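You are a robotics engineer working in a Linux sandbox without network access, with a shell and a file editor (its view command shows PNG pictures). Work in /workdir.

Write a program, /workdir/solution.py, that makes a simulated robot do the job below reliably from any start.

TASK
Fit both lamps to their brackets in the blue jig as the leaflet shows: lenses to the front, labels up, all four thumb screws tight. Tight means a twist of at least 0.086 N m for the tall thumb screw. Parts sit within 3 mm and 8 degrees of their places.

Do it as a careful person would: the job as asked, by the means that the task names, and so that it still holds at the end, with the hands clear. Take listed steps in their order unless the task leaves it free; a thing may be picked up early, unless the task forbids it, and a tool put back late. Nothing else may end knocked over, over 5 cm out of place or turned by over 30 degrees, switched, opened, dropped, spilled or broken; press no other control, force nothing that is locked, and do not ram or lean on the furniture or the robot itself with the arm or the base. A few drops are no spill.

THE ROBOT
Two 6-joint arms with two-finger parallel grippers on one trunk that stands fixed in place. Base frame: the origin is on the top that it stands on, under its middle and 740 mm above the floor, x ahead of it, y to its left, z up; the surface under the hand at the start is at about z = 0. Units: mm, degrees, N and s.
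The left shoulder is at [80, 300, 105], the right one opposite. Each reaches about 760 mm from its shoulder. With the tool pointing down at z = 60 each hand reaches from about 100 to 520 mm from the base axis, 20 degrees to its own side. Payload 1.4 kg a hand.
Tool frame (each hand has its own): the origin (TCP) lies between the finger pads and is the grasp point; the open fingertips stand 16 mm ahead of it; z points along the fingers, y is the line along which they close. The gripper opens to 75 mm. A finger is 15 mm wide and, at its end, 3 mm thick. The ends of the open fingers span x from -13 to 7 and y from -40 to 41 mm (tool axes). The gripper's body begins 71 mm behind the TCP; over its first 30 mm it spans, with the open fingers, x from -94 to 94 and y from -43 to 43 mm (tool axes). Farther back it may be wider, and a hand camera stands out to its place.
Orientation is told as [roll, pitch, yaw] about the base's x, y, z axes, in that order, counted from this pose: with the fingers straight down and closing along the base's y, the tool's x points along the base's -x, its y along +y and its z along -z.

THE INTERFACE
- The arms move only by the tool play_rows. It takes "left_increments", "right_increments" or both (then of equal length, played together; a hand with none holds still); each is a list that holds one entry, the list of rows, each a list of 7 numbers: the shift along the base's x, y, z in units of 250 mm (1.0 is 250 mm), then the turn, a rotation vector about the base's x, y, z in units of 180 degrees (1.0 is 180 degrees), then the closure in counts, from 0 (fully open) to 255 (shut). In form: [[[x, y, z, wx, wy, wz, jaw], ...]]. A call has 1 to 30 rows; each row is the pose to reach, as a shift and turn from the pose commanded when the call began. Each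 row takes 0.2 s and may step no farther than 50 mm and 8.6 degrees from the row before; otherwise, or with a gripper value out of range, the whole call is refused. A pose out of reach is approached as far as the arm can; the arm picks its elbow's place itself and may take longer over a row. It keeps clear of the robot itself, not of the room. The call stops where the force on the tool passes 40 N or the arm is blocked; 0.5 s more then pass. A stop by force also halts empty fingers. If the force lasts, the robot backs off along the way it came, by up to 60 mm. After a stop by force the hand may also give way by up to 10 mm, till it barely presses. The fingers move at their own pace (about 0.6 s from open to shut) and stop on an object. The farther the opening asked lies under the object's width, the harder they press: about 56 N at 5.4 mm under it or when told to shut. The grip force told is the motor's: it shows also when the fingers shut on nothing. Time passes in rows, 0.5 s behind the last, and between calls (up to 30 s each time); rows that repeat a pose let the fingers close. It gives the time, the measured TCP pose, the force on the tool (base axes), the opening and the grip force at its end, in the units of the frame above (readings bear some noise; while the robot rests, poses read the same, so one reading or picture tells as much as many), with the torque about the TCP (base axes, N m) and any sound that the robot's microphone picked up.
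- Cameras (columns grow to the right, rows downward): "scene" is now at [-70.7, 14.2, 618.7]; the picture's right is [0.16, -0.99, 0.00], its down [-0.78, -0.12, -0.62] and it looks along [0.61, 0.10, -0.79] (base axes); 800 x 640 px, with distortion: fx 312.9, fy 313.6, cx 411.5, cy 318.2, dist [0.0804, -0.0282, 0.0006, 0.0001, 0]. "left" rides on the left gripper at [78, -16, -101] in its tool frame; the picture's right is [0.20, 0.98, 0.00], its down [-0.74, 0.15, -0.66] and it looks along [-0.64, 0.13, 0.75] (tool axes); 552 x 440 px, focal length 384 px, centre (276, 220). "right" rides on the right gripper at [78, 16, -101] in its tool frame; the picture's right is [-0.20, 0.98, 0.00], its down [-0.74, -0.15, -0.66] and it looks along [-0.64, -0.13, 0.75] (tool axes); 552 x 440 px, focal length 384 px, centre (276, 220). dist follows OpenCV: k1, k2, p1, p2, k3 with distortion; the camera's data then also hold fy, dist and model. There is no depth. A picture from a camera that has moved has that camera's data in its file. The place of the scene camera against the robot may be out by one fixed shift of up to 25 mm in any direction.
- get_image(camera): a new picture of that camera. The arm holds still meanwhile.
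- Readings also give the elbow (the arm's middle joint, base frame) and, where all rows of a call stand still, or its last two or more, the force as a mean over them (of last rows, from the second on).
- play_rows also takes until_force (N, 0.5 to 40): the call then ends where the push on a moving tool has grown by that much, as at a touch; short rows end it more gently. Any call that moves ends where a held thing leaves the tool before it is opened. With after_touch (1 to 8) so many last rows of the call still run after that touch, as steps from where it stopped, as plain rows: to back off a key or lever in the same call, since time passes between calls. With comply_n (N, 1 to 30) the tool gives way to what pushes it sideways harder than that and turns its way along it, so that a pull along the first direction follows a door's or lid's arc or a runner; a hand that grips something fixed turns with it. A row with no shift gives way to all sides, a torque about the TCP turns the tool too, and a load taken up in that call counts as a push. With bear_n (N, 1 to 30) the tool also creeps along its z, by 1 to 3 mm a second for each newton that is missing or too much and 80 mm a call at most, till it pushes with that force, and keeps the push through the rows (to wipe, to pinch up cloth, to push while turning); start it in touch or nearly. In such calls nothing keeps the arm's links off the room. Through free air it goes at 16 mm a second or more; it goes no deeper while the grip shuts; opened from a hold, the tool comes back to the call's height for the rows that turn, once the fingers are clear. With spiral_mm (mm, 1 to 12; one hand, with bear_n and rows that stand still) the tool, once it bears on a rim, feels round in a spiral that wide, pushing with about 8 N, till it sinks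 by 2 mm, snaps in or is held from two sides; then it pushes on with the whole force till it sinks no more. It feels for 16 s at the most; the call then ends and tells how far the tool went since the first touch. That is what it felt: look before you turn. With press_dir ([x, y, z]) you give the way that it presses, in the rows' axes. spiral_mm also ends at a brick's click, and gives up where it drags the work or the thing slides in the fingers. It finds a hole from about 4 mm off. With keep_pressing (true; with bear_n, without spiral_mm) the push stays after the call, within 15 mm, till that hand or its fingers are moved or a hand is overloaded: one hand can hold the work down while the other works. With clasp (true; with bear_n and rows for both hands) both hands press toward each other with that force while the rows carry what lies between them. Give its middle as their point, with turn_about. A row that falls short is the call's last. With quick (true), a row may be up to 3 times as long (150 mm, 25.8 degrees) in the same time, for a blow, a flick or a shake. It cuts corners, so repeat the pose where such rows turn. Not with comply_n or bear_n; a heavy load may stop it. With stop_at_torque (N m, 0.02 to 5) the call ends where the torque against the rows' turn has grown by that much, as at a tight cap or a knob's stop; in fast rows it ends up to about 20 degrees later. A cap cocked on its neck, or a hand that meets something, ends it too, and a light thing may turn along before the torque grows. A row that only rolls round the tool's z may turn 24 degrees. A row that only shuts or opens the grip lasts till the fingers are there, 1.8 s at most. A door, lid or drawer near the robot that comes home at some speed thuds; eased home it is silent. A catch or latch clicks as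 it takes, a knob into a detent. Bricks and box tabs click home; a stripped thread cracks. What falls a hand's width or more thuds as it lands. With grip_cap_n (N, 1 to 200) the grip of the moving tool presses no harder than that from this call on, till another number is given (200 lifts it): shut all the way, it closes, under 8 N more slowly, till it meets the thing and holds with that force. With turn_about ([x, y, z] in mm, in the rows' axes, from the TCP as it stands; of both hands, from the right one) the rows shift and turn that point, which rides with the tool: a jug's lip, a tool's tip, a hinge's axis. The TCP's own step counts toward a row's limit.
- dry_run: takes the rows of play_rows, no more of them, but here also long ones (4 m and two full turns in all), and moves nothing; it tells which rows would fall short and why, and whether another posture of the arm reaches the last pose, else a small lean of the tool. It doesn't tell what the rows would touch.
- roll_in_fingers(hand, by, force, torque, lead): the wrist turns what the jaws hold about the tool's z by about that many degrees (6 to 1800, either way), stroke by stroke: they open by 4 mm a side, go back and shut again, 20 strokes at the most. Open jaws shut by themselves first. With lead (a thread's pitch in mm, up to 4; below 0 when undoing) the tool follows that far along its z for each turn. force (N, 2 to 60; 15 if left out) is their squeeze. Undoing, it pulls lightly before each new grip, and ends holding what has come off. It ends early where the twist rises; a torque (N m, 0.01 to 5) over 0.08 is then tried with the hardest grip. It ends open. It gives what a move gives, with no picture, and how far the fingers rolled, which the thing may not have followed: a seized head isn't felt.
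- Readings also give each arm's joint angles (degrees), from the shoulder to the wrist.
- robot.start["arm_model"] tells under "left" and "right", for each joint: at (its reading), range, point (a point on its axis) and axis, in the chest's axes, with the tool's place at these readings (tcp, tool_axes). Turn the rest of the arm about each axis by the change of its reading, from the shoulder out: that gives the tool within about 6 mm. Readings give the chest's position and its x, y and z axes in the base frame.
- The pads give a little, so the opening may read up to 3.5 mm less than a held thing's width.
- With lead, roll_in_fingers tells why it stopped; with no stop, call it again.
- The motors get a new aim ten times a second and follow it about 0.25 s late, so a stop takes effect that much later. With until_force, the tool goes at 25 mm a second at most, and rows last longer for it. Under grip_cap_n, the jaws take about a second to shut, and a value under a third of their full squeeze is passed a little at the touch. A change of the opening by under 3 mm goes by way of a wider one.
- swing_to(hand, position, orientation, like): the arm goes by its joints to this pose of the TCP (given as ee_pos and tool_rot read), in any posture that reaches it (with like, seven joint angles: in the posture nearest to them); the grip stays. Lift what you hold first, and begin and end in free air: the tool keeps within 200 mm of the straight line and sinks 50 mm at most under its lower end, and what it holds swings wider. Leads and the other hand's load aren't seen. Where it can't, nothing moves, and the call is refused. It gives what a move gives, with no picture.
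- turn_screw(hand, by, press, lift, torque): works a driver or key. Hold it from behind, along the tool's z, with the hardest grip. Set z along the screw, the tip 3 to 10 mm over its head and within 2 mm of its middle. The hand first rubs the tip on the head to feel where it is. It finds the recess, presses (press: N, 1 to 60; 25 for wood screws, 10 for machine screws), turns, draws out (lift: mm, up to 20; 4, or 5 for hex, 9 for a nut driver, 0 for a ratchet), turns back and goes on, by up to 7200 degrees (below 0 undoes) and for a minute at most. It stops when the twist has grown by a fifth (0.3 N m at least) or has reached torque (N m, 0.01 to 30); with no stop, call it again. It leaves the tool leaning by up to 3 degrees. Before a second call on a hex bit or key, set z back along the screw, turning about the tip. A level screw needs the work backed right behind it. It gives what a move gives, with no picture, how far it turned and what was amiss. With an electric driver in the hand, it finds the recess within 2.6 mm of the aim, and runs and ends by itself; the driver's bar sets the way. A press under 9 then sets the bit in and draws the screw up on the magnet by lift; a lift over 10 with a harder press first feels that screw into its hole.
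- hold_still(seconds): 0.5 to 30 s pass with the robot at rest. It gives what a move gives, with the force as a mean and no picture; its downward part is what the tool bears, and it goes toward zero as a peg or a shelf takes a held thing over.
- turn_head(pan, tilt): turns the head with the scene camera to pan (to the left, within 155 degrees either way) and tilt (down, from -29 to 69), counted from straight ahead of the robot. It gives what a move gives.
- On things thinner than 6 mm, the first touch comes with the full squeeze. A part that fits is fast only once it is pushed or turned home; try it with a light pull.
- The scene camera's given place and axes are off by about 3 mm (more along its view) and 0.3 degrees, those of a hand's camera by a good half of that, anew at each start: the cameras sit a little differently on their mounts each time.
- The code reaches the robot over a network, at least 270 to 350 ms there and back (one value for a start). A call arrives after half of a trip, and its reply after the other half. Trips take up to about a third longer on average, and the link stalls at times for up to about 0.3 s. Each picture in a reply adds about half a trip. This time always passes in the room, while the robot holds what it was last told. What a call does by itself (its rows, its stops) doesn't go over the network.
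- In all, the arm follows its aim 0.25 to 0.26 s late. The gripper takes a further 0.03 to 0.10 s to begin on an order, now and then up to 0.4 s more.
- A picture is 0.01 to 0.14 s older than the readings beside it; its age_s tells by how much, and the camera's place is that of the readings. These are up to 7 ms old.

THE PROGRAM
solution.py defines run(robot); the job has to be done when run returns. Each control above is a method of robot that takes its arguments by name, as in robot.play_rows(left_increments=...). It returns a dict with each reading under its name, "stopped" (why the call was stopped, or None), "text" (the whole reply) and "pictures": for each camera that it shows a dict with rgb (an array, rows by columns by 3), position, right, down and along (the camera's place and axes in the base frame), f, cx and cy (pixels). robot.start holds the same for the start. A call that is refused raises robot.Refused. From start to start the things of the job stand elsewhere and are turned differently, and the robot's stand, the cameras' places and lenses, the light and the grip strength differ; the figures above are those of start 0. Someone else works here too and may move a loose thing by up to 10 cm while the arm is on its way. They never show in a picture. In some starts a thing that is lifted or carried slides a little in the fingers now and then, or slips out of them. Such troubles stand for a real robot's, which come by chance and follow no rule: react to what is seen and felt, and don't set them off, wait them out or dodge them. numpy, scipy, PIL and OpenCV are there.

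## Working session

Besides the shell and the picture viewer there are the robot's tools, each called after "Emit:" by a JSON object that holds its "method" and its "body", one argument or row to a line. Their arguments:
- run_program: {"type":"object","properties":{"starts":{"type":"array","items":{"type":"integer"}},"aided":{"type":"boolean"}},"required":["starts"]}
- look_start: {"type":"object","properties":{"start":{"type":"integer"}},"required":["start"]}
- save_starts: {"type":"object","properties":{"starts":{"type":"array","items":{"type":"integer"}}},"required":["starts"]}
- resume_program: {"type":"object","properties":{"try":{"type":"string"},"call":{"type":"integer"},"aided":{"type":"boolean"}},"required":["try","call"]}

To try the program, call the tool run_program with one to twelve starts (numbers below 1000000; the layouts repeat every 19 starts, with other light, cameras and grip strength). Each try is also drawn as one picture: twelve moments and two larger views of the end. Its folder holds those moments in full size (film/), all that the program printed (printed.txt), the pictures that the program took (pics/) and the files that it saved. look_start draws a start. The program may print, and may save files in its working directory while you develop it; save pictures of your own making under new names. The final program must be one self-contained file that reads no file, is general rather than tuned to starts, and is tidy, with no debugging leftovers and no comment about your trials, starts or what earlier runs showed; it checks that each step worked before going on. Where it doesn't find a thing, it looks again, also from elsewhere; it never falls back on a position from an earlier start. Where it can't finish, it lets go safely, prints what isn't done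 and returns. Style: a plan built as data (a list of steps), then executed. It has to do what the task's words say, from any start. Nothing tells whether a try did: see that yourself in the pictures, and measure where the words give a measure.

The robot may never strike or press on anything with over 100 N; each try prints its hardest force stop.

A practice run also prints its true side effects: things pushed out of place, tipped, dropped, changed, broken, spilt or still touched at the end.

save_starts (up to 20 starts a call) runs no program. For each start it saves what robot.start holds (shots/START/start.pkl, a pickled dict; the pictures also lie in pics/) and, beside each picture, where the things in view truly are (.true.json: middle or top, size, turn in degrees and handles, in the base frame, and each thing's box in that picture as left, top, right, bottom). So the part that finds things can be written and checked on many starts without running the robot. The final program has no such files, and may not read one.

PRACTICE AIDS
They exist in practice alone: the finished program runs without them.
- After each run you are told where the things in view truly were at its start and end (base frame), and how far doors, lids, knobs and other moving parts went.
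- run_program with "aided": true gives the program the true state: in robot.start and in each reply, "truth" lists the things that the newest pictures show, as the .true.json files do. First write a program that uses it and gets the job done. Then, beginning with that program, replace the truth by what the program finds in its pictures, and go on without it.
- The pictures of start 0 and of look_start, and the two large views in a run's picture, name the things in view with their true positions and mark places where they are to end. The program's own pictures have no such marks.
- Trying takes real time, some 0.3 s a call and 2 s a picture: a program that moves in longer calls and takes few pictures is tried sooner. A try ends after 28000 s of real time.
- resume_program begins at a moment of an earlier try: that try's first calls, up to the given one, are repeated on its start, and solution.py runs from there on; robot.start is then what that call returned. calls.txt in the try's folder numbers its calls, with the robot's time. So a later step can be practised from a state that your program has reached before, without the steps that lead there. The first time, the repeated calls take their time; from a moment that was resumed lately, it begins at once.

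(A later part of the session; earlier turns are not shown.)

```bash
cd /workdir; cat src/a_geom.py src/b_vision.py
```

```text
"""Fit two lamps to their brackets in the blue jig and tighten the four thumb screws.

Units are mm, degrees and N. A pose is a 4 x 4 matrix. The hands' readings are off by degrees, so every grasp
and every placing is aimed by fitting solid models of the parts to the hand cameras' pictures.
"""
from itertools import product

import cv2
import numpy as np
from scipy.optimize import least_squares
from scipy.spatial import ConvexHull
from scipy.spatial.transform import Rotation

# ---------------------------------------------------------------- poses

X, Y, Z = np.eye(3)
inv = np.linalg.inv
norm = np.linalg.norm
DOWN = np.diag([-1.0, 1.0, -1.0, 1.0])
SIDE = {"left": 1, "right": -1}


def unit(v):
    return v / np.maximum(norm(v, axis=-1, keepdims=True), 1e-12)


def shift(*v):
    pose = np.eye(4)
    pose[:3, 3] = np.ravel(v)
    return pose


def turn(axis, degrees=1.0):
    pose = np.eye(4)
    pose[:3, :3] = cv2.Rodrigues(np.radians(np.asarray(axis, float) * degrees))[0]
    return pose


def turn_of(pose):
    """The rotation vector of a pose, in degrees."""
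    return Rotation.from_matrix(pose[:3, :3]).as_rotvec(degrees=True)


def apply(pose, points):
    return np.asarray(points, float) @ pose[:3, :3].T + pose[:3, 3]


def nudged(pose, step):
    """The pose shifted by step[:3] and turned about its own origin by step[3:], in the outer axes."""
    out = turn(step[3:]) @ pose
    out[:3, 3] = pose[:3, 3] + step[:3]
    return out


def gap(pose, origin):
    """The step that nudges origin into pose."""
    return np.r_[pose[:3, 3] - origin[:3, 3], turn_of(pose @ inv(origin))]


def frame(position, x, y, z):
    u, _, vt = np.linalg.svd(np.column_stack([x, y, z]))
    pose = shift(position)
    pose[:3, :3] = u @ vt
    return pose


def tool_pose(position, angles):
    """A pose from a position and the robot's roll, pitch and yaw."""
    return shift(position) @ turn(Z, angles[2]) @ turn(Y, angles[1]) @ turn(X, angles[0]) @ DOWN


def heading(pose):
    return np.degrees(np.arctan2(pose[1, 0], pose[0, 0]))


def distance_to_rod(points, a, b):
    along = np.clip((points - a) @ (b - a) / ((b - a) @ (b - a)), 0, 1)
    return norm(points - a - along[:, None] * (b - a), axis=1).min()


def lean(pose):
    return np.degrees(np.arccos(np.clip(pose[2, 2], -1, 1)))


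# ---------------------------------------------------------------- fitting solid models to pictures

def box(x0, x1, y0, y1, z0, z1):
    return np.array([[x, y, z] for x in (x0, x1) for y in (y0, y1) for z in (z0, z1)], float)


def flat(outline, axis, at):
    return np.insert(np.array(outline, float), axis, at, 1)


def prism(outline, axis, low, high):
    return np.vstack([flat(outline, axis, low), flat(outline, axis, high)])


def circle(radius, corners=24):
    angle = np.arange(corners) * 2 * np.pi / corners
    return radius * np.column_stack([np.cos(angle), np.sin(angle)])


def oblong(a, b):
    return np.array([[a, b], [-a, b], [-a, -b], [a, -b]], float)


def rounded(a, b, radius):
    arc = circle(radius, 16)
    return np.vstack([np.roll(arc, -4 * k, 0)[:5] + corner for k, corner in enumerate(oblong(a - radius, b - radius))])


def dotted(solid, spacing):
    """Points about spacing apart all over the faces of a box."""
    low, high = solid.min(0), solid.max(0)
    axes = [np.linspace(a, b, int((b - a) / spacing) + 2) for a, b in zip(low, high)]
    points = np.stack(np.meshgrid(*axes), -1).reshape(-1, 3)
    return points[((points == low) | (points == high)).any(1)]


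def both_sides(*solids):
    return [solid * [1, side, 1] for side in (1, -1) for solid in solids]


class Shape:
    """Convex solids of one tone ("blue" or "dark"), and bright marks given as (outline, normal)."""

    def __init__(self, tone, solids, marks=()):
        self.tone, self.solids, self.marks, self.planes = tone, solids, marks, []
        self.corners = np.vstack(solids + [outline for outline, _ in marks])
        edges, first = [], 0
        for solid in solids:
            hull = ConvexHull(solid)
            normals = hull.equations[:, :3]
            self.planes.append(np.unique(hull.equations.round(5), axis=0))
            for i, (triangle, neighbours) in enumerate(zip(hull.simplices, hull.neighbors)):
                for k, j in enumerate(neighbours):
                    if j > i and normals[i] @ normals[j] < 0.9999:
                        edges.append(np.r_[np.delete(triangle, k) + first, 0, normals[i], normals[j]])
            first += len(solid)
        for outline, normal in marks:
            for i in range(len(outline)):
                inward = unit(outline.mean(0) - (outline[i] + outline[i - 1]) / 2)
                edges.append(np.r_[first + i, first + (i - 1) % len(outline), 1, normal, inward])
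            first += len(outline)
        edges = np.array(edges)
        self.ends, self.is_mark = edges[:, :2].astype(int), edges[:, 2] > 0
        self.face_a, self.face_b = edges[:, 3:6], edges[:, 6:]

    def hides(self, eye, points):
        """Which points lie behind one of the solids, seen from the eye."""
        ways, hidden = unit(eye - points), np.zeros(len(points), bool)
        for planes in self.planes:
            rate = ways @ planes[:, :3].T
            cut = -(points @ planes[:, :3].T + planes[:, 3] + 0.05) / np.where(np.abs(rate) < 1e-9, 1e-9, rate)
            enter = np.maximum(np.where(rate < 0, cut, -1e9).max(1), 0)
            leave = np.minimum(np.where(rate >= 0, cut, 1e9).min(1), norm(eye - points, axis=1))
            hidden |= leave - enter > 0.4
        return hidden

    def edge_points(self, eye, spacing):
        """Visible points on edges: edge numbers, places along them, and which of them lie on a solid's rim."""
        a, b = self.corners[self.ends.T]
        front_a, front_b = ((eye - a) * self.face_a).sum(1) > 0, ((eye - a) * self.face_b).sum(1) > 0
        rim = (front_a != front_b) & ~self.is_mark
        crease = front_a & ((self.face_a * self.face_b).sum(1) < 0.85) & (self.tone == "blue")
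        facing = (unit(eye - a) * self.face_a).sum(1) > 0.3
        chosen = np.flatnonzero(np.where(self.is_mark, facing, rim | crease))
        counts = np.maximum(1, np.round(norm(b - a, axis=1)[chosen] / spacing)).astype(int)
        edge = np.repeat(chosen, counts)
        along = np.concatenate([(np.arange(n) + 0.5) / n for n in counts])[:, None]
        seen = self.is_mark[edge] | ~self.hides(eye, a[edge] + along * (b - a)[edge])
        return edge[seen], along[seen], rim[edge[seen]]


class View:
    """A picture as a pinhole camera would take it, with the camera's reported pose."""

    def __init__(self, picture):
        self.rgb = picture["rgb"]
        self.pose = frame(picture["position"], picture["right"], picture["down"], picture["along"])
        self.focal = np.array([picture["f"], picture.get("fy", picture["f"])], float)
        self.centre = np.array([picture["cx"], picture["cy"]], float)
        if picture.get("dist") is not None:
            matrix = np.array([[self.focal[0], 0, self.centre[0]], [0, self.focal[1], self.centre[1]], [0, 0, 1]])
            self.rgb = cv2.undistort(self.rgb, matrix, np.array(picture["dist"], float))
        self.smooth = cv2.GaussianBlur(self.rgb.astype(np.float32), (0, 0), 0.8)
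        red, green, blue = np.moveaxis(self.smooth, 2, 0)
        self.blueness = (blue - (red + green) / 2) / (red + green + blue + 30)
        self.brightness = np.log(self.smooth.mean(2) + 25)
        self.blocked = np.zeros(self.rgb.shape[:2], bool)

    def pixels(self, points):
        return points[..., :2] / np.maximum(points[..., 2:], 1.0) * self.focal + self.centre

    def rays(self, pixels):
        pixels = np.asarray(pixels, float)
        return unit(np.concatenate([(pixels - self.centre) / self.focal, np.ones(pixels.shape[:-1] + (1,))], -1))

    def cover(self, solids, pose, grow=0):
        """The pixels covered by solids at this pose in the camera's frame."""
        mask = np.zeros(self.rgb.shape[:2], np.uint8)
        for solid in solids:
            points = apply(pose, solid)
            points = points[points[:, 2] > 10]
            if len(points) > 2:
                outline = cv2.convexHull((np.clip(self.pixels(points), -3000, 3000) * 8).astype(np.int32))
                cv2.fillConvexPoly(mask, outline, 1, shift=3)
        return (cv2.dilate(mask, np.ones((2 * grow + 1,) * 2, np.uint8)) if grow else mask) > 0


def sample(image, pixels):
    pixels = pixels.astype(np.float32)
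    return cv2.remap(image, pixels[..., 0], pixels[..., 1], cv2.INTER_LINEAR, borderMode=cv2.BORDER_REPLICATE)


class Edges:
    """A shape's edges as they should appear at a pose, and the picture's edges found across each of them."""

    def __init__(self, view, shape, pose, reach, others=()):
        eye = inv(pose)[:3, 3]
        edge, along, rim = shape.edge_points(eye, min(max(norm(eye), 100), 400) / 100)
        a, b = shape.corners[shape.ends[edge].T]
        points, mark = a + along * (b - a), shape.is_mark[edge]
        across = unit(np.cross(b - a, eye - points))
        bright_side = shape.face_b[edge] + shape.face_a[edge] * ~mark[:, None]
        across *= np.sign((across * bright_side).sum(1, keepdims=True))
        pixels = view.pixels(apply(pose, points))
        tangent = unit(view.pixels(apply(pose, points + 0.01 * unit(b - a))) - pixels)
        normal = tangent[:, ::-1] * [1, -1]
        normal *= np.sign(((view.pixels(apply(pose, points + 0.01 * across)) - pixels) * normal).sum(1, keepdims=True))
        size = np.array(view.rgb.shape[1::-1])
        inside = (apply(pose, points)[:, 2] > 10) & (pixels > 3).all(1) & (pixels < size - 4).all(1)
        at, beside = (np.clip(p, 0, size - 1).round().astype(int) for p in (pixels, pixels + 2.5 * normal))
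        outline = rim & ~view.cover(shape.solids, pose)[beside[:, 1], beside[:, 0]]
        use = inside & ~view.blocked[at[:, 1], at[:, 0]] & (outline | mark | (shape.tone == "blue"))
        for other, where in others:
            to_other = inv(where) @ pose
            use[use] = ~other.hides(apply(to_other, eye), apply(to_other, points[use] + across[use]))
            if other.tone == "dark" == shape.tone:
                use &= mark | ~view.cover(other.solids, where)[beside[:, 1], beside[:, 0]]
        self.view, self.edge, self.along = view, edge[use], along[use]
        self.points, self.pixels, self.normal = points[use], pixels[use], normal[use]
        self.signed = (outline | mark)[use]
        if use.any():
            self._search(shape.tone, reach)

    def _search(self, tone, reach):
        steps = np.arange(-np.ceil(reach) - 2, np.ceil(reach) + 2.1, 0.5)
        line = self.pixels[:, None] + self.normal[:, None] * steps[:, None]
        colour, level = sample(self.view.smooth, line), sample(self.view.brightness, line)
        slope = norm(colour[:, 2:] - colour[:, :-2], axis=2)
        before, here, after = slope[:, 1:-3], slope[:, 2:-2], slope[:, 3:-1]
        peak = (here >= before) & (here > after)
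        self.offsets = steps[3:-3] + 0.25 * peak * (before - after) / np.minimum(before - 2 * here + after, -1e-6)
        if tone == "blue":
            blue = sample(self.view.blueness, line)
            contrast = (blue[:, :-6] - blue[:, 6:]) / 0.12
            contrast = np.where(self.signed[:, None], contrast, here / 12 * (blue[:, 3:-3] > 0.12))
        else:
            contrast = (level[:, 6:] - level[:, :-6]) / 0.25
        self.strength = peak * np.clip(contrast, 0, 1) ** 2

    def match(self, pose, width):
        """Each point's distance from its edge in pixels, its weight, and the distance's slopes by a nudge."""
        points = apply(pose, self.points)
        moved = ((self.view.pixels(points) - self.pixels) * self.normal).sum(1)
        errors = moved[:, None] - self.offsets
        belief = self.strength * np.exp(-0.5 * (errors / width) ** 2)
        total = belief.sum(1)
        rate = self.normal * self.view.focal / points[:, 2:]
        rate = np.column_stack([rate, -(rate * points[:, :2]).sum(1) / points[:, 2]])
        slopes = np.column_stack([rate, np.radians(np.cross(points - pose[:3, 3], rate))])
        return (belief * errors).sum(1) / (total + 1e-9), total / (total + 0.15), slopes


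class Fit:
    """A shape's pose in the camera's frame, drawn from a guess onto the picture's edges.

    doubt is the guess's covariance; reach is how many pixels it may be off; others are (shape, pose) in the way.
    """

    def __init__(self, view, shape, guess, doubt, reach=8.0, others=()):
        self.pose, self.support, self.share, self.information = guess, 0.0, 0.0, np.zeros((6, 6))
        prior, width = inv(doubt), reach / 1.5
        for last in [False] * int(np.ceil(np.log(width / 0.8) / np.log(1.5)) + 1) + [True]:
            edges = Edges(view, shape, self.pose, 2.5 * width + 1, others)
            if len(edges.points) < 10:
                self.support = self.share = 0.0
                return
            for _ in range(5):
                errors, weights, slopes = edges.match(self.pose, width)
                trust = weights / (4 * width ** 2)
                self.information = slopes.T @ (slopes * trust[:, None])
                pull = slopes.T @ (errors * trust) + prior @ gap(self.pose, guess)
                self.pose = nudged(self.pose, -np.linalg.solve(self.information + prior, pull))
            if last:
                self.support = weights[edges.signed].sum() / 0.87
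                self.share = self.support / max(edges.signed.sum(), 1)
            width = max(width / 1.5, 0.8)


def spread(mm, degrees, axes=np.eye(4)):
    """The covariance of a pose from its likely shifts and turns along the given axes."""
    both = np.kron(np.eye(2), axes[:3, :3])
    return both @ np.diag(np.r_[np.ones(3) * mm, np.ones(3) * degrees] ** 2) @ both.T


def slide(view, shape, pose, likeness, reach):
    """Swing a pose about the camera till the shape covers what looks most like it."""
    mask = view.cover(shape.solids, pose)[::2, ::2]
    if not mask.any():
        return pose
    r = int(reach) // 2
    score = cv2.copyMakeBorder((likeness * ~view.blocked)[::2, ::2].astype(np.float32), r, r, r, r, cv2.BORDER_CONSTANT)
    score = cv2.matchTemplate(score, mask.astype(np.float32), cv2.TM_CCORR)
    move = (np.array(np.unravel_index(score.argmax(), score.shape))[::-1] - r) * 2
    middle = np.argwhere(mask).mean(0)[::-1] * 2
    return turn(np.degrees(np.cross(view.rays(middle), view.rays(middle + move)))) @ pose
```

```bash
cd /workdir; cat src/c_parts.py src/d_arm.py
```

```text
# ---------------------------------------------------------------- the parts

NEST_TOP, NEST_PITCH, AXIS_HEIGHT = 62.0, 135.7, 46.0
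EAR_FACE, EAR_THICKNESS = 38.0, 1.5
LAMP_WIDTH, LAMP_DEPTH, LAMP_HALF_HEIGHT = 69.5, 45.0, 33.3
HEAD_RADIUS, HEAD_LENGTH, SHANK_LENGTH = 10.1, 9.0, 8.0
HOLDER_TOP = 16.0


def nest_solids():
    """Origin: the middle of the bracket's pocket, with x away from the lens."""
    walls = ([(-27.9, 0), (-27.9, 21.6), (-24.2, 21.6), (-21.2, 14.3), (-21.2, 0)],
             [(-21.2, 0), (-21.2, 12.3), (-19.5, 12.3), (-14.8, 5.2), (-14.8, 0)],
             [(27.3, 0), (27.3, 15.9), (16.3, 14.6), (15.2, 10.2), (15.2, 0)])
    stop = prism([(44.8, 0), (44.8, 8.2), (41.3, 8.2), (38.5, 4.1), (38.5, 0)], 0, -11.9, 11.9)
    post = prism([(27.3, 0), (33.6, 0), (33.6, 29), (27.3, 24.9)], 1, 14, 21.9)
    plate = box(-27.9, 33.6, -44.8, 44.8, -9, 0)
    return [plate] + [prism(wall, 1, -21.9, 21.9) for wall in walls] + both_sides(stop, post)


def bracket_shape():
    """Origin: the middle of its underside, with y along the screws."""
    widths = [(14.5, 0), (14.5, 17.6), (10, 26), (7.6, 34.3), (7.6, AXIS_HEIGHT)]
    ear = [[(a, z), (-a, z), (-b, top), (b, top)] for (a, z), (b, top) in zip(widths, widths[1:])]
    ear = [prism(o, 1, EAR_FACE - EAR_THICKNESS, EAR_FACE) for o in ear + [circle(10.4) + [0, AXIS_HEIGHT]]]
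    return Shape("dark", [box(-14.5, 14.5, -EAR_FACE, EAR_FACE, 0, EAR_THICKNESS)] + both_sides(*ear))


def lamp_shape():
    """Origin: midway between its threads, with x away from the lens and the label toward z."""
    sections = (-20.4, 33.4, 33.3, 11.7), (7, 33.4, 33.3, 11.7), (18.5, 32, 30.5, 11.7), (25.8, 27.7, 26.3, 8.4)
    body = np.vstack([flat(rounded(a, b, radius), 0, x) for x, a, b, radius in sections])
    boss = prism(np.vstack([circle(9, 12), circle(3.4, 6) + [0, 20.9]]), 1, -35, 35)
    lens = flat(rounded(25.7, 27.7, 4.3), 0, -20.4), -X
    label = flat(oblong(4.7, 13.1) - [0.35, 0], 2, LAMP_HALF_HEIGHT), Z
    threads = [(flat(circle(4, 12), 1, side * 35), side * Y) for side in (1, -1)]
    return Shape("dark", [body, boss], [lens, label] + threads)


def finger_solids(opening):
    sections = (16, -5.1, 5.5, 0, 2.7), (4.7, -15.2, 6.1, -0.15, 4.3), (-10.4, -28.6, 5.7, 0.55, 7.1), \
        (-57, -65.2, 7.4, 2.6, 24.5)
    rings = [box(a, b, inner + opening / 2, outer + opening / 2, z, z)[::2] for z, a, b, inner, outer in sections]
    return both_sides(*[np.vstack(pair) for pair in zip(rings, rings[1:])])


def palm_solids(opening):
    return both_sides(box(-70, 12, opening / 2, opening / 2 + 30, -75, -56)) + [box(-90, 14, -50, 50, -90, -62)]


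NEST = Shape("blue", nest_solids())
JIG = Shape("blue", nest_solids() + [solid + NEST_PITCH * X for solid in nest_solids()])
BRACKET, LAMP = bracket_shape(), lamp_shape()
# A screw's origin is the middle of its head; its shank points along -z.
SCREW = Shape("dark", [prism(circle(HEAD_RADIUS), 2, -HEAD_LENGTH / 2, HEAD_LENGTH / 2)])
WEIGHTS = {BRACKET: 0.5, LAMP: 1.3, SCREW: 0.1}
WIDTHS = {BRACKET: EAR_THICKNESS, LAMP: LAMP_WIDTH, SCREW: 20.0}  # the opening with which each is held


# ---------------------------------------------------------------- the arms

JOINTS = [0, 1, 3, 4, 5, 6]
FRICTION = np.array([0.37, 1.25, 1.0, 1.0, 1.0, 0.7])  # degrees by which a moving joint trails its command
SHAKES = np.array([(1,) + signs for signs in product((1, -1), repeat=5)]) * [0.55, 1.25, 1.1, 1.0, 0.9, 0.7]
SAG = np.array([0.0, 0.25, 0.15, 0.03, 0.07, 0.0])
COMPLIANCE = np.array([0.72, 0.72, 0.72, 5.7, 5.7, 5.7]) / 1000  # degrees by which a joint gives way per N mm
CAMERA = np.array([77.7, -15.9, -100.9])  # the left camera's place in its tool frame; the right one mirrors it
PER_DEGREE = np.array([1, 1, 1, 2.5, 2.5, 2.5])  # weighs a degree against a millimetre
LEANING = np.array([1, 1, 1, 0.4, 0.4, 0.4])  # the same where the place matters more than the turn


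class Trouble(Exception):
    """A step went wrong in a way that a fresh attempt may mend."""


class OutOfReach(Trouble):
    """No posture of the arm serves."""


class Chain:
    """The kinematics of one arm."""

    def __init__(self, start, hand):
        model, chest = start["arm_model"][hand], np.array(start["chest position"])
        self.at = np.array(model["at"])[JOINTS]
        self.low, self.high = np.array(model["range"])[JOINTS].T
        self.points, self.axes = np.array(model["point"])[JOINTS] + chest, unit(np.array(model["axis"])[JOINTS])
        self.tool = frame(model["tcp"] + chest, *model["tool_axes"])

    def unfold(self, joints):
        """The tool's pose, and each joint's point and axis."""
        pose, points, axes = np.eye(4), [], []
        for point, axis, angle in zip(self.points, self.axes, joints - self.at):
            points.append(apply(pose, point))
            axes.append(pose[:3, :3] @ axis)
            link = turn(axis, angle)
            link[:3, 3] = point - link[:3, :3] @ point
            pose = pose @ link
        return pose @ self.tool, np.array(points), np.array(axes)

    def pose(self, joints):
        return self.unfold(joints)[0]

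    def solve(self, goal, joints, margin=0.0, weights=PER_DEGREE):
        """The joints that come nearest to a pose, and by how much they miss it."""
        low, high = self.low + margin, self.high - margin
        joints = np.clip(joints, low, high)
        for _ in range(50):
            pose, points, axes = self.unfold(joints)
            miss = gap(goal, pose) * weights
            slopes = np.column_stack([np.radians(np.cross(axes, pose[:3, 3] - points)), axes]) * weights
            step = np.linalg.solve(slopes @ slopes.T + 0.02 * np.eye(6), slopes @ miss)
            slopes[((joints <= low) & (step < 0)) | ((joints >= high) & (step > 0))] = 0
            step = np.linalg.solve(slopes @ slopes.T + 0.02 * np.eye(6), slopes @ miss)
            if np.abs(step).max() < 0.005:
                break
            joints = np.clip(joints + step * min(1, 15 / np.abs(step).max()), low, high)
        return joints, norm(miss)


class Arm:
    """One arm with its hand and camera. Joint angles and poses are true ones: the readings plus found offsets."""

    def __init__(self, robot, hand):
        self.robot, self.hand, self.side = robot, hand, SIDE[hand]
        self.chain = Chain(robot.start, hand)
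        self.offsets, self.bias, self.width, self.load, self.nests = np.zeros(6), -SAG, 75.0, None, {}
        self.heed(robot.start)
        self.aim = self.read_pose
        self.match_camera(View(robot.start["pictures"][hand]))
        self.mount = self.told_mount
        self.hull = np.vstack([dotted(box(-94, 14, -48, 48, -101, -66), 25), dotted(box(14, 60, -15, 15, -115, -85), 25),
                               apply(self.mount, dotted(box(-16, 16, -16, 16, -24, 2), 20))])

    def heed(self, reply):
        self.reply, self.opening = reply, reply[f"{self.hand}_opening"]
        self.read_pose = tool_pose(reply[f"{self.hand}_ee_pos"], reply[f"{self.hand}_tool_rot"])
        self.read_joints = self.chain.solve(self.read_pose, np.array(reply[f"{self.hand}_joint angles"])[JOINTS])[0]

    @property
    def joints(self):
        return self.read_joints + self.offsets

    @property
    def pose(self):
        return self.chain.pose(self.joints)

    def posture(self, goal, exact=True):
        """The joints for a pose. Where it is out of reach: None if exact, else joints that lean the hand."""
        toward = goal[:3, 3] - self.chain.points[0]
        base = np.degrees(np.arctan2(toward[1], toward[0])) * self.chain.axes[0, 2]
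        joints, miss = self.chain.solve(goal, np.array([base, 25, 80, 60, 90, 0]), 5)
        if not exact:
            return self.chain.solve(goal, joints, 5, LEANING)[0]
        return joints if miss < 0.5 and self.elbow_room(joints) > 0 else None

    def elbow_room(self, joints):
        """How far the hand keeps from the places where it would meet the robot itself."""
        tool, pivots, _ = self.chain.unfold(joints)
        points, foot = apply(tool, self.hull), pivots[0] * [1, 1, 0]
        rods = ((foot, foot + 95 * Z, 76), (pivots[1], pivots[2], 46), (-40 * X, -40 * X + 600 * Z, 90),
                (foot * [1, -1, 0], foot * [1, -1, 0] + 200 * Z, 90))
        return min(distance_to_rod(points, a, b) - radius for a, b, radius in rods)

    def sync(self):
        """Make the robot's commanded pose known, by swinging to where the hand already is."""
        place, angles, joints = (list(self.reply[f"{self.hand}_{name}"]) for name in ("ee_pos", "tool_rot", "joint angles"))
        self.heed(self.robot.swing_to(hand=self.hand, position=place, orientation=angles, like=joints))
        self.aim = tool_pose(place, angles)

    def play(self, path, widths=None):
        """Command joint angles and openings, one row each; rows that would step too far are split."""
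        rows, last = [], self.aim
        for joints, width in zip(path, widths or [self.width] * len(path)):
            pose = self.chain.pose(joints - self.offsets)
            step = gap(pose, last)
            parts = int(max(norm(step[:3]) / 48, norm(step[3:]) / 8.2)) + 1
            rows += [(nudged(last, step * (k + 1) / parts), width) for k in range(parts)]
            last = pose
        while rows:
            steps = [gap(pose, self.aim) for pose, _ in rows[:30]]
            count = next((k for k, step in enumerate(steps) if norm(step[3:]) > 160), len(steps))
            increments = [[*(step[:3] / 250), *(step[3:] / 180), 255 * (1 - width / 75)]
                          for step, (_, width) in zip(steps[:count], rows)]
            self.heed(self.robot.play_rows(**{f"{self.hand}_increments": [np.array(increments).tolist()]}))
            (self.aim, self.width), rows = rows[count - 1], rows[count:]
            why = self.reply["stopped"] or ("the robot's body" in self.reply["text"] and "it would meet the robot")
            if why:
                self.sync()
                raise Trouble(f"the {self.hand} hand was stopped: {why}")
            if "out of reach" in self.reply["text"]:
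                self.sync()

    def braced(self, joints, push=0 * Z):
        """The command that holds these joint angles while the hand bears its load and pushes with a force."""
        pose, points, axes = self.chain.unfold(joints)
        force = push + (WEIGHTS[self.load.shape] if self.load else 0) * Z
        return joints + self.bias + COMPLIANCE * (np.cross(axes, apply(pose, 12 * Z) - points) @ force)

    def led(self, path, start=None):
        """Commands for a path, each joint ahead of it by what its friction takes."""
        rates = np.diff([self.joints if start is None else start] + list(path), axis=0)
        leads = FRICTION * np.tanh(rates / (0.1 * np.abs(rates).max(1, keepdims=True) + 0.01))
        return [self.braced(joints) + lead for joints, lead in zip(path, leads)]

    def shake(self, joints):
        """A swing of all joints, each by about its friction, that moves the fingertips least."""
        pose, points, axes = self.chain.unfold(joints)
        return SHAKES[norm(SHAKES @ np.cross(axes, apply(pose, 10 * Z) - points), axis=1).argmin()]

    def shaken(self, joints, push=0 * Z):
        """Commands that shake the joints through their friction, so that they come to rest at these angles."""
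        sizes = np.r_[np.linspace(3.0, 1.4, 8) * (-1) ** np.arange(8), 0.1]
        return list(self.braced(joints, push) + sizes[:, None] * self.shake(joints))

    def line(self, goals, pace):
        """Joint angles along straight lines through poses, at about pace mm a row."""
        joints, path, last = self.joints, [], self.pose
        for goal in goals:
            step = gap(goal, last)
            count = int(norm(step * [1, 1, 1, 5, 5, 5]) / pace) + 1
            for k in range(count):
                joints, _ = self.chain.solve(nudged(last, step * (k + 1) / count), joints, 3, LEANING)
                path.append(joints)
            last = goal

    def move(self, *goals, pace=15.0):
        commands = self.led(self.line(goals, pace))
        self.play(commands + commands[-1:])

    def settle(self, goal, tolerance=1.0, tries=3, pace=8.0):
        """Go to a pose in free air as exactly as the joints allow."""
        path = self.line([goal], pace)
        commands = self.led(path)[:-1] + [self.braced(path[-1])]
        for _ in range(tries):
            self.play(commands + self.shaken(path[-1]))
            miss = norm(gap(goal, self.pose)[:3])
            if miss > 14:
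                raise Trouble(f"the {self.hand} hand did not get to where it was sent")
            self.bias, commands = np.clip(self.bias + 0.4 * (path[-1] - self.joints), -SAG - 0.8, 0.8 - SAG), []
            if miss < tolerance:
                break

    def ease(self, *goals, pace=2.5, push=0 * Z):
        """Go slowly through poses with the joints kept loose by a tremor, so that the hand yields to what it meets.

        At the last pose the hand builds up a push, given as a force.
        """
        path = list(self.line(goals, pace))
        path += path[-1:] * (len(path) % 2)
        shares = [0.0] * len(path) + ([0.25, 0.5, 0.75, 1.0] if push.any() else []) + [1.0] * 5
        path += path[-1:] * (len(shares) - len(path))
        sizes = np.r_[np.full(len(path) - 5, 2.6), 2.6, 2.2, 1.8, 1.4, 0] * (-1) ** np.arange(len(path))
        shake = self.shake(path[-1])
        self.play([self.braced(joints, share * push) + size * shake for joints, share, size in zip(path, shares, sizes)])

    def feel_down(self, goal, tip):
        """Lower the hand till a point of it rests on something near a pose; tells the pose at which it does."""
        self.ease(shift(-5 * Z) @ goal, pace=2.5)
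        return shift((apply(self.pose, tip) - apply(goal, tip))[2] * Z) @ goal

    @property
    def command(self):
        return self.chain.solve(self.aim, self.read_joints)[0] + self.offsets

    def open_to(self, width):
        self.play([self.command], [width])

    def match_camera(self, view):
        """Note how a picture's pose follows from the tool's: by the mount, and by a shift in the base frame."""
        self.told_mount = inv(self.read_pose) @ view.pose
        self.told_mount[:3, 3] = CAMERA * [1, self.side, 1]
        self.told_shift = (view.pose - self.read_pose @ self.told_mount)[:3, 3]

    def look(self):
        view = View(self.robot.get_image(camera=self.hand)["pictures"][self.hand])
        self.read_pose = shift(-self.told_shift) @ view.pose @ inv(self.told_mount)
        self.read_joints = self.chain.solve(self.read_pose, self.read_joints)[0]
        view.pose = self.pose @ self.mount
        view.blocked = view.cover(finger_solids(self.opening) + palm_solids(self.opening), inv(self.mount), 4)
        return view

    def find_mount(self):
        """Find how the camera truly sits on the hand, from the outline of the open fingers."""
        self.heed(self.robot.hold_still(seconds=1.0))
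        view = View(self.robot.get_image(camera=self.hand)["pictures"][self.hand])
        self.match_camera(view)
        view.blocked[345:] = True
        fingers = Shape("dark", finger_solids(self.opening))
        guesses = [shift(step) @ inv(self.told_mount) for step in (0 * X, 3 * X, -3 * X, 3 * Y, -3 * Y)]
        fit = max((Fit(view, fingers, guess, spread(2.5, 0.2), 14) for guess in guesses), key=lambda f: f.support)
        self.mount = inv(fit.pose)
        return fit.share
```

```bash
cd /workdir; cat src/e_find.py src/f_cell.py src/g_survey.py
```

```text
# ---------------------------------------------------------------- finding things that stand on the table

def darkness(view):
    """From 0 to 1, how much each pixel looks like a black part rather than the mat or the jig."""
    red, green, blue = np.moveaxis(view.smooth, 2, 0)
    level = view.smooth.mean(2)
    mat = (green > 1.08 * red) & (green > 1.03 * blue) & ~view.blocked
    ground = np.percentile(level[mat] if mat.sum() > 3000 else level[~view.blocked], 65)
    return np.clip((0.6 - level / ground) / 0.22, 0, 1) * (view.blueness < 0.12)


def blueness(view):
    return np.clip((view.blueness - 0.11) / 0.1, 0, 1)


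def paleness(view):
    """1 where a pixel looks like paper, the wall or the screws' holder rather than the mat."""
    red, green, _ = np.moveaxis(view.smooth, 2, 0)
    mat = (green > 1.15 * red) & ~view.blocked
    ground = np.median(red[mat]) if mat.any() else 60.0
    return ((red > 1.35 * ground) & (red > 0.88 * green)).astype(np.float32)


def on_level(view, pixels, height):
    """Where the rays through pixels meet a level plane."""
    rays, eye = view.rays(pixels) @ view.pose[:3, :3].T, view.pose[:3, 3]
    return eye + rays * (height - eye[2]) / np.minimum(rays[..., 2:], -1e-3)


def search(view, shape, likeness, stances, where):
    """Poses at which the shape's outline matches the picture, as (score, pose), the best first.

    stances are the poses to try, less their place on the table; where tells which places may be tried.
    """
    size = norm(np.ptp(shape.corners, axis=0))
    middle = (shape.corners.min(0) + shape.corners.max(0)) / 2
    height, to_camera = apply(stances[0], middle)[2], inv(view.pose)
    seeds = on_level(view, np.argwhere((likeness > 0.5) & ~view.blocked)[:, ::-1], height)
    seeds = seeds[where(seeds) & (norm(seeds - view.pose[:3, 3], axis=1) < 1100)]
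    cells, which = np.unique((seeds[:, :2] // (size / 3)), axis=0, return_inverse=True)
    found = []
    for members in (seeds[which.ravel() == k] for k in range(len(cells))):
        seed = members.mean(0)
        centre = apply(to_camera, seed)
        scale = view.focal[0] / centre[2]
        if len(members) < 0.004 * (size * scale) ** 2:
            continue
        zoom = 40 / (size * scale)
        corner = view.pixels(centre) - 40 / zoom
        warp = np.column_stack([np.eye(2), -corner]) * zoom
        patch, known = (cv2.warpAffine(cv2.blur(image.astype(np.float32), (int(1 / zoom) | 1,) * 2), warp, (80, 80))
                        for image in (likeness * ~view.blocked, ~view.blocked))
        patch += 0.4 * (1 - known)
        for stance in stances:
            pose = shift(seed - apply(stance, middle)) @ stance
            stencil = outline_stencil(view, shape, to_camera @ pose, corner + 12 / zoom, zoom)
            scores = cv2.matchTemplate(patch, stencil, cv2.TM_CCORR)
            move = np.array(np.unravel_index(scores.argmax(), scores.shape))[::-1] - 12
            pose = shift(on_level(view, view.pixels(centre) + move / zoom, height) - seed) @ pose
            found.append((float(scores.max()), pose))
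    return sorted((entry for entry in found if where(entry[1][None, :3, 3])[0]), key=lambda entry: -entry[0])


def outline_stencil(view, shape, pose, corner, zoom):
    """Weights that add up to 1 inside the shape's outline and to -1 in a band around it."""
    def drawn(solids):
        mask = np.zeros((112, 112), np.uint8)
        for solid in solids:
            points = np.clip((view.pixels(apply(pose, solid)) - corner) * zoom * 2 + 0.5, -999, 999)
            cv2.fillConvexPoly(mask, cv2.convexHull((points * 8).astype(np.int32)), 1, shift=3)
        return cv2.resize(mask.astype(np.float32), (56, 56), interpolation=cv2.INTER_AREA)

    eye = inv(pose)[:3, 3]
    whole = drawn(shape.solids)
    marks = drawn([outline for outline, normal in shape.marks if (eye - outline[0]) @ normal > 0])
    band = cv2.dilate(whole, cv2.getStructuringElement(cv2.MORPH_ELLIPSE, (9, 9))) - whole + 0.3 * marks
    inside = whole - marks
    return inside / max(inside.sum(), 1) - band / max(band.sum(), 1)


def apart(found, distance, least):
    """The best of the poses that lie near one another."""
    kept = []
    for score, pose in found:
        if score >= least and all(norm(pose[:2, 3] - other[:2, 3]) > distance for _, other in kept):
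            kept.append((score, pose))
    return kept


def upright(height, headings):
    return [shift(0, 0, height) @ turn(Z, angle) for angle in headings]


# ---------------------------------------------------------------- what stands where, and getting about

LANES = np.arange(-600.0, 601.0, 40.0)  # strips of the table, by their y
GAZE = unit(np.array([0, -0.2, 1]))  # the way from a hand's camera to what shows just over the fingertips


def finger_points(opening):
    solids = finger_solids(opening)
    return np.vstack([solid[:4] + (solid[4:] - solid[:4]) * f for solid in solids for f in (0, 0.33, 0.67)])


class Thing:
    """A loose part. Its pose is in the base frame, or in the tool's frame while it is held."""

    def __init__(self, shape, pose, in_holder=False):
        self.shape, self.pose, self.in_holder, self.fitted = shape, pose, in_holder, False


class Cell:
    """The robot and what it knows of its surroundings."""

    def __init__(self, robot):
        self.robot = robot
        self.arms = {hand: Arm(robot, hand) for hand in SIDE}
        self.left, self.right = self.arms["left"], self.arms["right"]
        self.jig, self.things, self.sockets, self.screwings, self.head_shift = None, [], [], {}, np.zeros(3)
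        self.backdrop = np.full(len(LANES), 1000.0)

    def other(self, arm):
        return self.right if arm is self.left else self.left

    def loose(self, shape):
        return [thing for thing in self.things if thing.shape is shape and not thing.fitted]

    def nest(self, number, arm=None):
        """Where a nest is; given an arm, as that arm last saw it."""
        return arm.nests[number] if arm and number in arm.nests else self.jig @ shift(number * NEST_PITCH * X)

    def scenery(self, view, but=None):
        """The shapes that may hide another, posed in the camera's frame."""
        items = [(JIG, self.jig)] if but not in (JIG, NEST) else []
        items += [(thing.shape, thing.pose) for thing in self.things if thing is not but]
        items += [(arm.load.shape, arm.pose @ arm.load.pose) for arm in self.arms.values() if arm.load not in (None, but)]
        items = [(shape, inv(view.pose) @ pose) for shape, pose in items]
        return [(shape, pose) for shape, pose in items if pose[2, 3] > 20 and norm(pose[:3, 3]) < 500]

    def obstacles(self, but=None):
        """Boxes, as (pose, corners), around everything on the table."""
        boxes = [(self.jig, box(-50, 187, -55, 55, -NEST_TOP, 8 - NEST_TOP))]
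        boxes += [(self.nest(k), solid) for k in (0, 1)
                  for solid in (box(-28, 34, -45, 45, -10, 9), box(-28, 34, -24, 24, -NEST_TOP, 29))]
        boxes += [(thing.pose, thing.shape.corners) for thing in self.things if thing is not but]
        boxes += [(shift(*socket, 0), box(-45, 45, -45, 45, 0, HOLDER_TOP)) for socket in self.sockets]
        return [(inv(pose), corners.min(0), corners.max(0)) for pose, corners in boxes]

    def room(self, arm, joints, boxes, whole=True):
        """The least distance from the arm to the surroundings; whole takes in the fingers and their load."""
        tool, pivots, _ = arm.chain.unfold(joints)
        spine = np.vstack([pivots[2:5], apply(tool, [-44, 0, -170]), apply(tool, [-44, 0, -120])])
        links = np.vstack([np.linspace(a, b, 5) for a, b in zip(spine, spine[1:])])
        points = [arm.hull]
        if whole:
            points.append(finger_points(arm.opening))
            if arm.load:
                points.append(apply(arm.load.pose, dotted(arm.load.shape.corners, 25)))
        points = np.vstack([links, apply(tool, np.vstack(points))])
        distance = np.minimum(points[:, 2], (np.interp(points[:, 1], LANES, self.backdrop) - points[:, 0]) * 0.89
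                              + points[:, 2] * 0.45)
        for to_box, low, high in boxes:
            beyond = np.abs(apply(to_box, points) - (low + high) / 2) - (high - low) / 2
            distance = np.minimum(distance, norm(np.maximum(beyond, 0), axis=1) + np.minimum(beyond.max(1), 0))
        distance[:len(links)] -= 38
        return min(distance.min(), arm.elbow_room(joints) + 12)

    def travel(self, arm, goal):
        """Take an arm to these joint angles, over whatever lies between."""
        def raised(joints, height):
            pose = arm.chain.pose(joints)
            if pose[2, 3] >= height:
                return joints
            return arm.chain.solve(shift((height - pose[2, 3]) * Z) @ pose, joints, 4, LEANING)[0]

        def between(a, b):
            step = gap(arm.chain.pose(b), arm.chain.pose(a))
            count = int(max(norm(step[:3]) / 30, norm(step[3:]) / 7, np.abs(b - a).max() / 7)) + 1
            return np.linspace(a, b, count + 1)[1:] if np.abs(b - a).max() > 0.01 else np.empty((0, 6))

        boxes, start, options = self.obstacles(), arm.joints, []
        ends = [(arm.chain.pose(q)[:3, 3], self.room(arm, q, boxes)) for q in (start, goal)]
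        for height in (0, 110, 150, 190, 230, 270):
            stops = [start, raised(start, height), raised(goal, height), goal]
            path = np.vstack([between(a, b) for a, b in zip(stops, stops[1:])] + [goal])
            wanted = [min([30] + [room + 0.15 * norm(arm.chain.pose(q)[:3, 3] - end) for end, room in ends]) for q in path]
            options.append((min(self.room(arm, q, boxes) - need for q, need in zip(path, wanted)), path))
            if options[-1][0] > -2:
                break
        path = max(options, key=lambda option: option[0])[1]
        arm.play(arm.led(np.vstack([path, goal, goal])))

    def choose(self, arm, options, but=None):
        """Of (merit, poses, tag) options, the tag of the one that the arm reaches with the most room."""
        boxes, ranked = self.obstacles(but), []
        for merit, poses, tag in options:
            postures = [arm.posture(pose) for pose in poses]
            if all(q is not None for q in postures):
                room = min(self.room(arm, q, boxes, whole=False) for q in postures)
                ranked.append((merit + min(room, 20) + 3 * min(room - 6, 0) - 0.04 * abs(postures[0][5]), tag))
        if not ranked:
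            raise OutOfReach(f"the {arm.hand} hand cannot reach there")
        return max(ranked, key=lambda entry: entry[0])[1]

    def look_at(self, arm, target, attitude, distance):
        """A hand's picture with the target just over the fingertips, from as near to this attitude as there is room."""
        boxes, options = self.obstacles(), []
        changes = sorted(product((0, 30, -30, 60, -60), (0, 15, -15), (0, 30, 60, 90)),
                         key=lambda change: np.abs(change) @ [0.8, 1.2, 0.4])
        for yaw, pitch, rise in changes:
            pose = turn(Z, yaw) @ attitude @ turn(Y, pitch)
            pose[:3, 3] = target - pose[:3, :3] @ apply(arm.mount, (distance + rise) * GAZE)
            joints = arm.posture(pose, exact=False)
            centred = unit(apply(inv(arm.chain.pose(joints) @ arm.mount), target)) @ GAZE > 0.95
            options.append((min(self.room(arm, joints, boxes), 22) - 50 * (not centred), joints))
            if options[-1][0] >= 22:
                break
        self.travel(arm, max(options, key=lambda option: option[0])[1])
        return arm.look()

    def park(self, arm):
        goal = np.array([55 * arm.side * arm.chain.axes[0, 2], 5, 85, 65, 90, 0])
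        if np.abs(goal - arm.joints).max() > 8:
            self.travel(arm, goal)

    # -------- seeing

    def head_view(self, pan=5.0):
        self.robot.turn_head(pan=pan, tilt=58.0)
        view = View(self.robot.get_image(camera="scene")["pictures"]["scene"])
        view.pose = shift(self.head_shift) @ view.pose
        for arm in self.arms.values():
            tool, pivots, _ = arm.chain.unfold(arm.joints)
            spine = np.vstack([pivots[0] * [1, 1, 0], pivots[1:5], apply(tool, [-40, 0, -80]), tool[:3, 3]])
            ball = prism(circle(48, 8), 2, -40, 40)
            solids = [np.vstack([a + ball, b + ball]) for a, b in zip(spine, spine[1:])]
            view.blocked |= view.cover(solids + [spine[0] + box(-45, 50, -110, 110, 0, 10)], inv(view.pose))
        return view

    def sight(self, view, shape, pose, mm, degrees, but=None, axes=np.eye(4)):
        """Fit a shape near a pose in the base frame, which may be off by mm and degrees along the given axes."""
        to_camera = inv(view.pose)
        guess = to_camera @ pose
        reach = np.clip(1.5 * np.max(mm) * view.focal[0] / max(guess[2, 3], 80), 5, 18)
        fit = Fit(view, shape, guess, spread(mm, degrees, to_camera @ axes), reach, self.scenery(view, but or shape))
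        fit.place = view.pose @ fit.pose
        return fit


# ---------------------------------------------------------------- surveying the table and calibrating the arms

STANCES = {BRACKET: upright(0, range(0, 180, 15)), LAMP: upright(LAMP_HALF_HEIGHT, range(0, 360, 20)),
           SCREW: [shift(0, 0, HOLDER_TOP + HEAD_LENGTH / 2)]}


def on_table(points):
    return (points[:, 0] > 70) & (points[:, 0] < 640) & (np.abs(points[:, 1]) < 580)


def find_jig(cell, view):
    found = search(view, JIG, blueness(view), upright(NEST_TOP, range(-30, 31, 6)), on_table)
    if not found or found[0][0] < 0.6:
        raise Trouble("the jig is not in sight")
    cell.jig = found[0][1]


def find_backdrop(cell, view):
    """For each strip of the table, the x at which the leaflet or the wall begins."""
    xs = np.arange(cell.jig[0, 3] + 190, 800, 3.0)
    grid = np.stack(np.meshgrid(xs, LANES, [0.0]), -1)[:, :, 0]
    pale = sample(paleness(view), view.pixels(apply(inv(view.pose), grid))) > 0.5
    edge = np.where(pale.any(1), xs[pale.argmax(1)], xs[-1])
    cell.backdrop = np.minimum(np.minimum(np.r_[edge[1:], edge[-1]], np.r_[edge[0], edge[:-1]]), edge)


def on_its_level(view, pose):
    """The screw seen at a pose: in the white holder if that shows around its head, else on the table."""
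    ring = view.pixels(apply(inv(view.pose), flat(circle(15) + pose[:2, 3], 2, HOLDER_TOP)))
    if sample(paleness(view), ring[None]).mean() > 0.25:
        return Thing(SCREW, pose, in_holder=True)
    pixel = view.pixels(apply(inv(view.pose), pose[:3, 3]))
    return Thing(SCREW, shift(on_level(view, pixel, SHANK_LENGTH + HEAD_LENGTH / 2)))


def spot_things(cell, view, where, shapes=(LAMP, BRACKET, SCREW), least=0.5):
    """The loose things that a picture shows, the likeliest first."""
    def free(points):
        before_backdrop = points[:, 0] < np.interp(points[:, 1], LANES, cell.backdrop) + 25
        return on_table(points) & before_backdrop & where(points)

    likeness, blocked, things = darkness(view), view.blocked, []
    for thing in cell.things:
        if thing.fitted:
            view.blocked = view.blocked | view.cover(thing.shape.solids, inv(view.pose) @ thing.pose, 2)
    found = [(score, shape, pose) for shape in shapes
             for score, pose in apart(search(view, shape, likeness, STANCES[shape], free), 25, least)]
    taken = np.zeros_like(blocked)
    for score, shape, pose in sorted(found, key=lambda entry: -entry[0] + 0.15 * (entry[1] is SCREW)):
        mask = view.cover(shape.solids, inv(view.pose) @ pose)
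        if (mask & taken).sum() < 0.3 * mask.sum():
            things.append(on_its_level(view, pose) if shape is SCREW else Thing(shape, pose))
            taken |= mask
    view.blocked = blocked
    return things


def survey(cell, pan=5.0):
    """Look over the table with the head and list the loose things anew."""
    for arm in cell.arms.values():
        cell.park(arm)
    view = cell.head_view(pan)
    find_backdrop(cell, view)
    cell.things = [thing for thing in cell.things if thing.fitted] + spot_things(cell, view, on_table)
    cell.sockets += [screw.pose[:2, 3] for screw in cell.loose(SCREW) if screw.in_holder
                     and all(norm(screw.pose[:2, 3] - socket) > 10 for socket in cell.sockets)]


def get_ready(cell):
    """Find the jig, clear the head's view and find how the hand cameras sit."""
    find_jig(cell, cell.head_view())
    for arm in cell.arms.values():
        arm.sync()
        arm.move(shift(-70, 0, 90) @ turn_in_place(arm.pose, Y, -15), pace=25)
        cell.park(arm)
        if arm.find_mount() < 0.6:
            raise Trouble(f"the {arm.hand} camera does not show its fingers well")
    survey(cell)


def turn_in_place(pose, axis, degrees):
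    return nudged(pose, np.r_[0, 0, 0, axis * degrees])


def from_side(arm, roll, dip):
    """The tool's attitude for work on a screw of its own side: dipped below its axis and rolled about it."""
    toward = -arm.side * Y
    return frame(np.zeros(3), -Z, np.cross(toward, -Z), toward) @ turn(Z, arm.side * roll) @ turn(Y, dip)


def calibrate(cell):
    """Look at the jig from several postures, and find from that each joint's offset and the jig's true place."""
    rough, sightings = cell.jig, []

    def unpack(values):
        return {"left": values[:6], "right": values[6:12]}, nudged(rough, np.r_[values[12:15], 0, 0, values[15]])

    def errors(values):
        offsets, jig = unpack(values)
        terms = [values / np.r_[[1.3] * 12, 20, 20, 1, 5]]
        for arm, joints, seen, weights in sightings:
            terms.append(weights @ gap(seen, inv(arm.chain.pose(joints + offsets[arm.hand]) @ arm.mount) @ jig))
        return np.concatenate(terms)

    values = np.zeros(16)
    for arm in cell.arms.values():
        stands = [(0, tool_pose(0 * X, (0, -20, -35 * arm.side)), 250), (1, tool_pose(0 * X, (0, -25, 0)), 215),
                  (1, from_side(arm, 40, 55), 215), (0, from_side(arm, -10, 52), 215),
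                  (0, tool_pose(0 * X, (0, -5, 10 * arm.side)), 195)]
        for number, attitude, distance in stands:
            view = cell.look_at(arm, cell.nest(number)[:3, 3] + 8 * Z, attitude, distance)
            guess = slide(view, JIG, inv(view.pose) @ cell.jig, blueness(view) - 0.4, 100)
            guesses = [shift(guess[:3, 3] * scale) @ guess for scale in (0, 0.05, -0.05)]
            fit = max((Fit(view, JIG, guess, spread(10, 3), 16) for guess in guesses), key=lambda f: f.support)
            if fit.share > 0.7:
                doubt = inv(fit.information + inv(spread(10, 3))) + spread(1.0, 0.25)
                sightings.append((arm, arm.read_joints, fit.pose, np.linalg.cholesky(inv(doubt)).T))
                values = least_squares(errors, values, loss="soft_l1", f_scale=2.0).x
                offsets, cell.jig = unpack(values)
                for each in cell.arms.values():
                    each.offsets = offsets[each.hand]
        cell.park(arm)
        if sum(sighting[0] is arm for sighting in sightings) < 3:
            raise Trouble(f"the {arm.hand} camera did not find the jig")
    view = cell.head_view()
    guess = slide(view, JIG, inv(view.pose) @ cell.jig, blueness(view) - 0.4, 24)
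    guess = shift(guess[:3, 3]) @ shift(-(inv(view.pose) @ cell.jig)[:3, 3]) @ inv(view.pose) @ cell.jig
    cell.head_shift += cell.jig[:3, 3] - (view.pose @ Fit(view, JIG, guess, spread(12, 0.3), 4).pose)[:3, 3]
    survey(cell)
```

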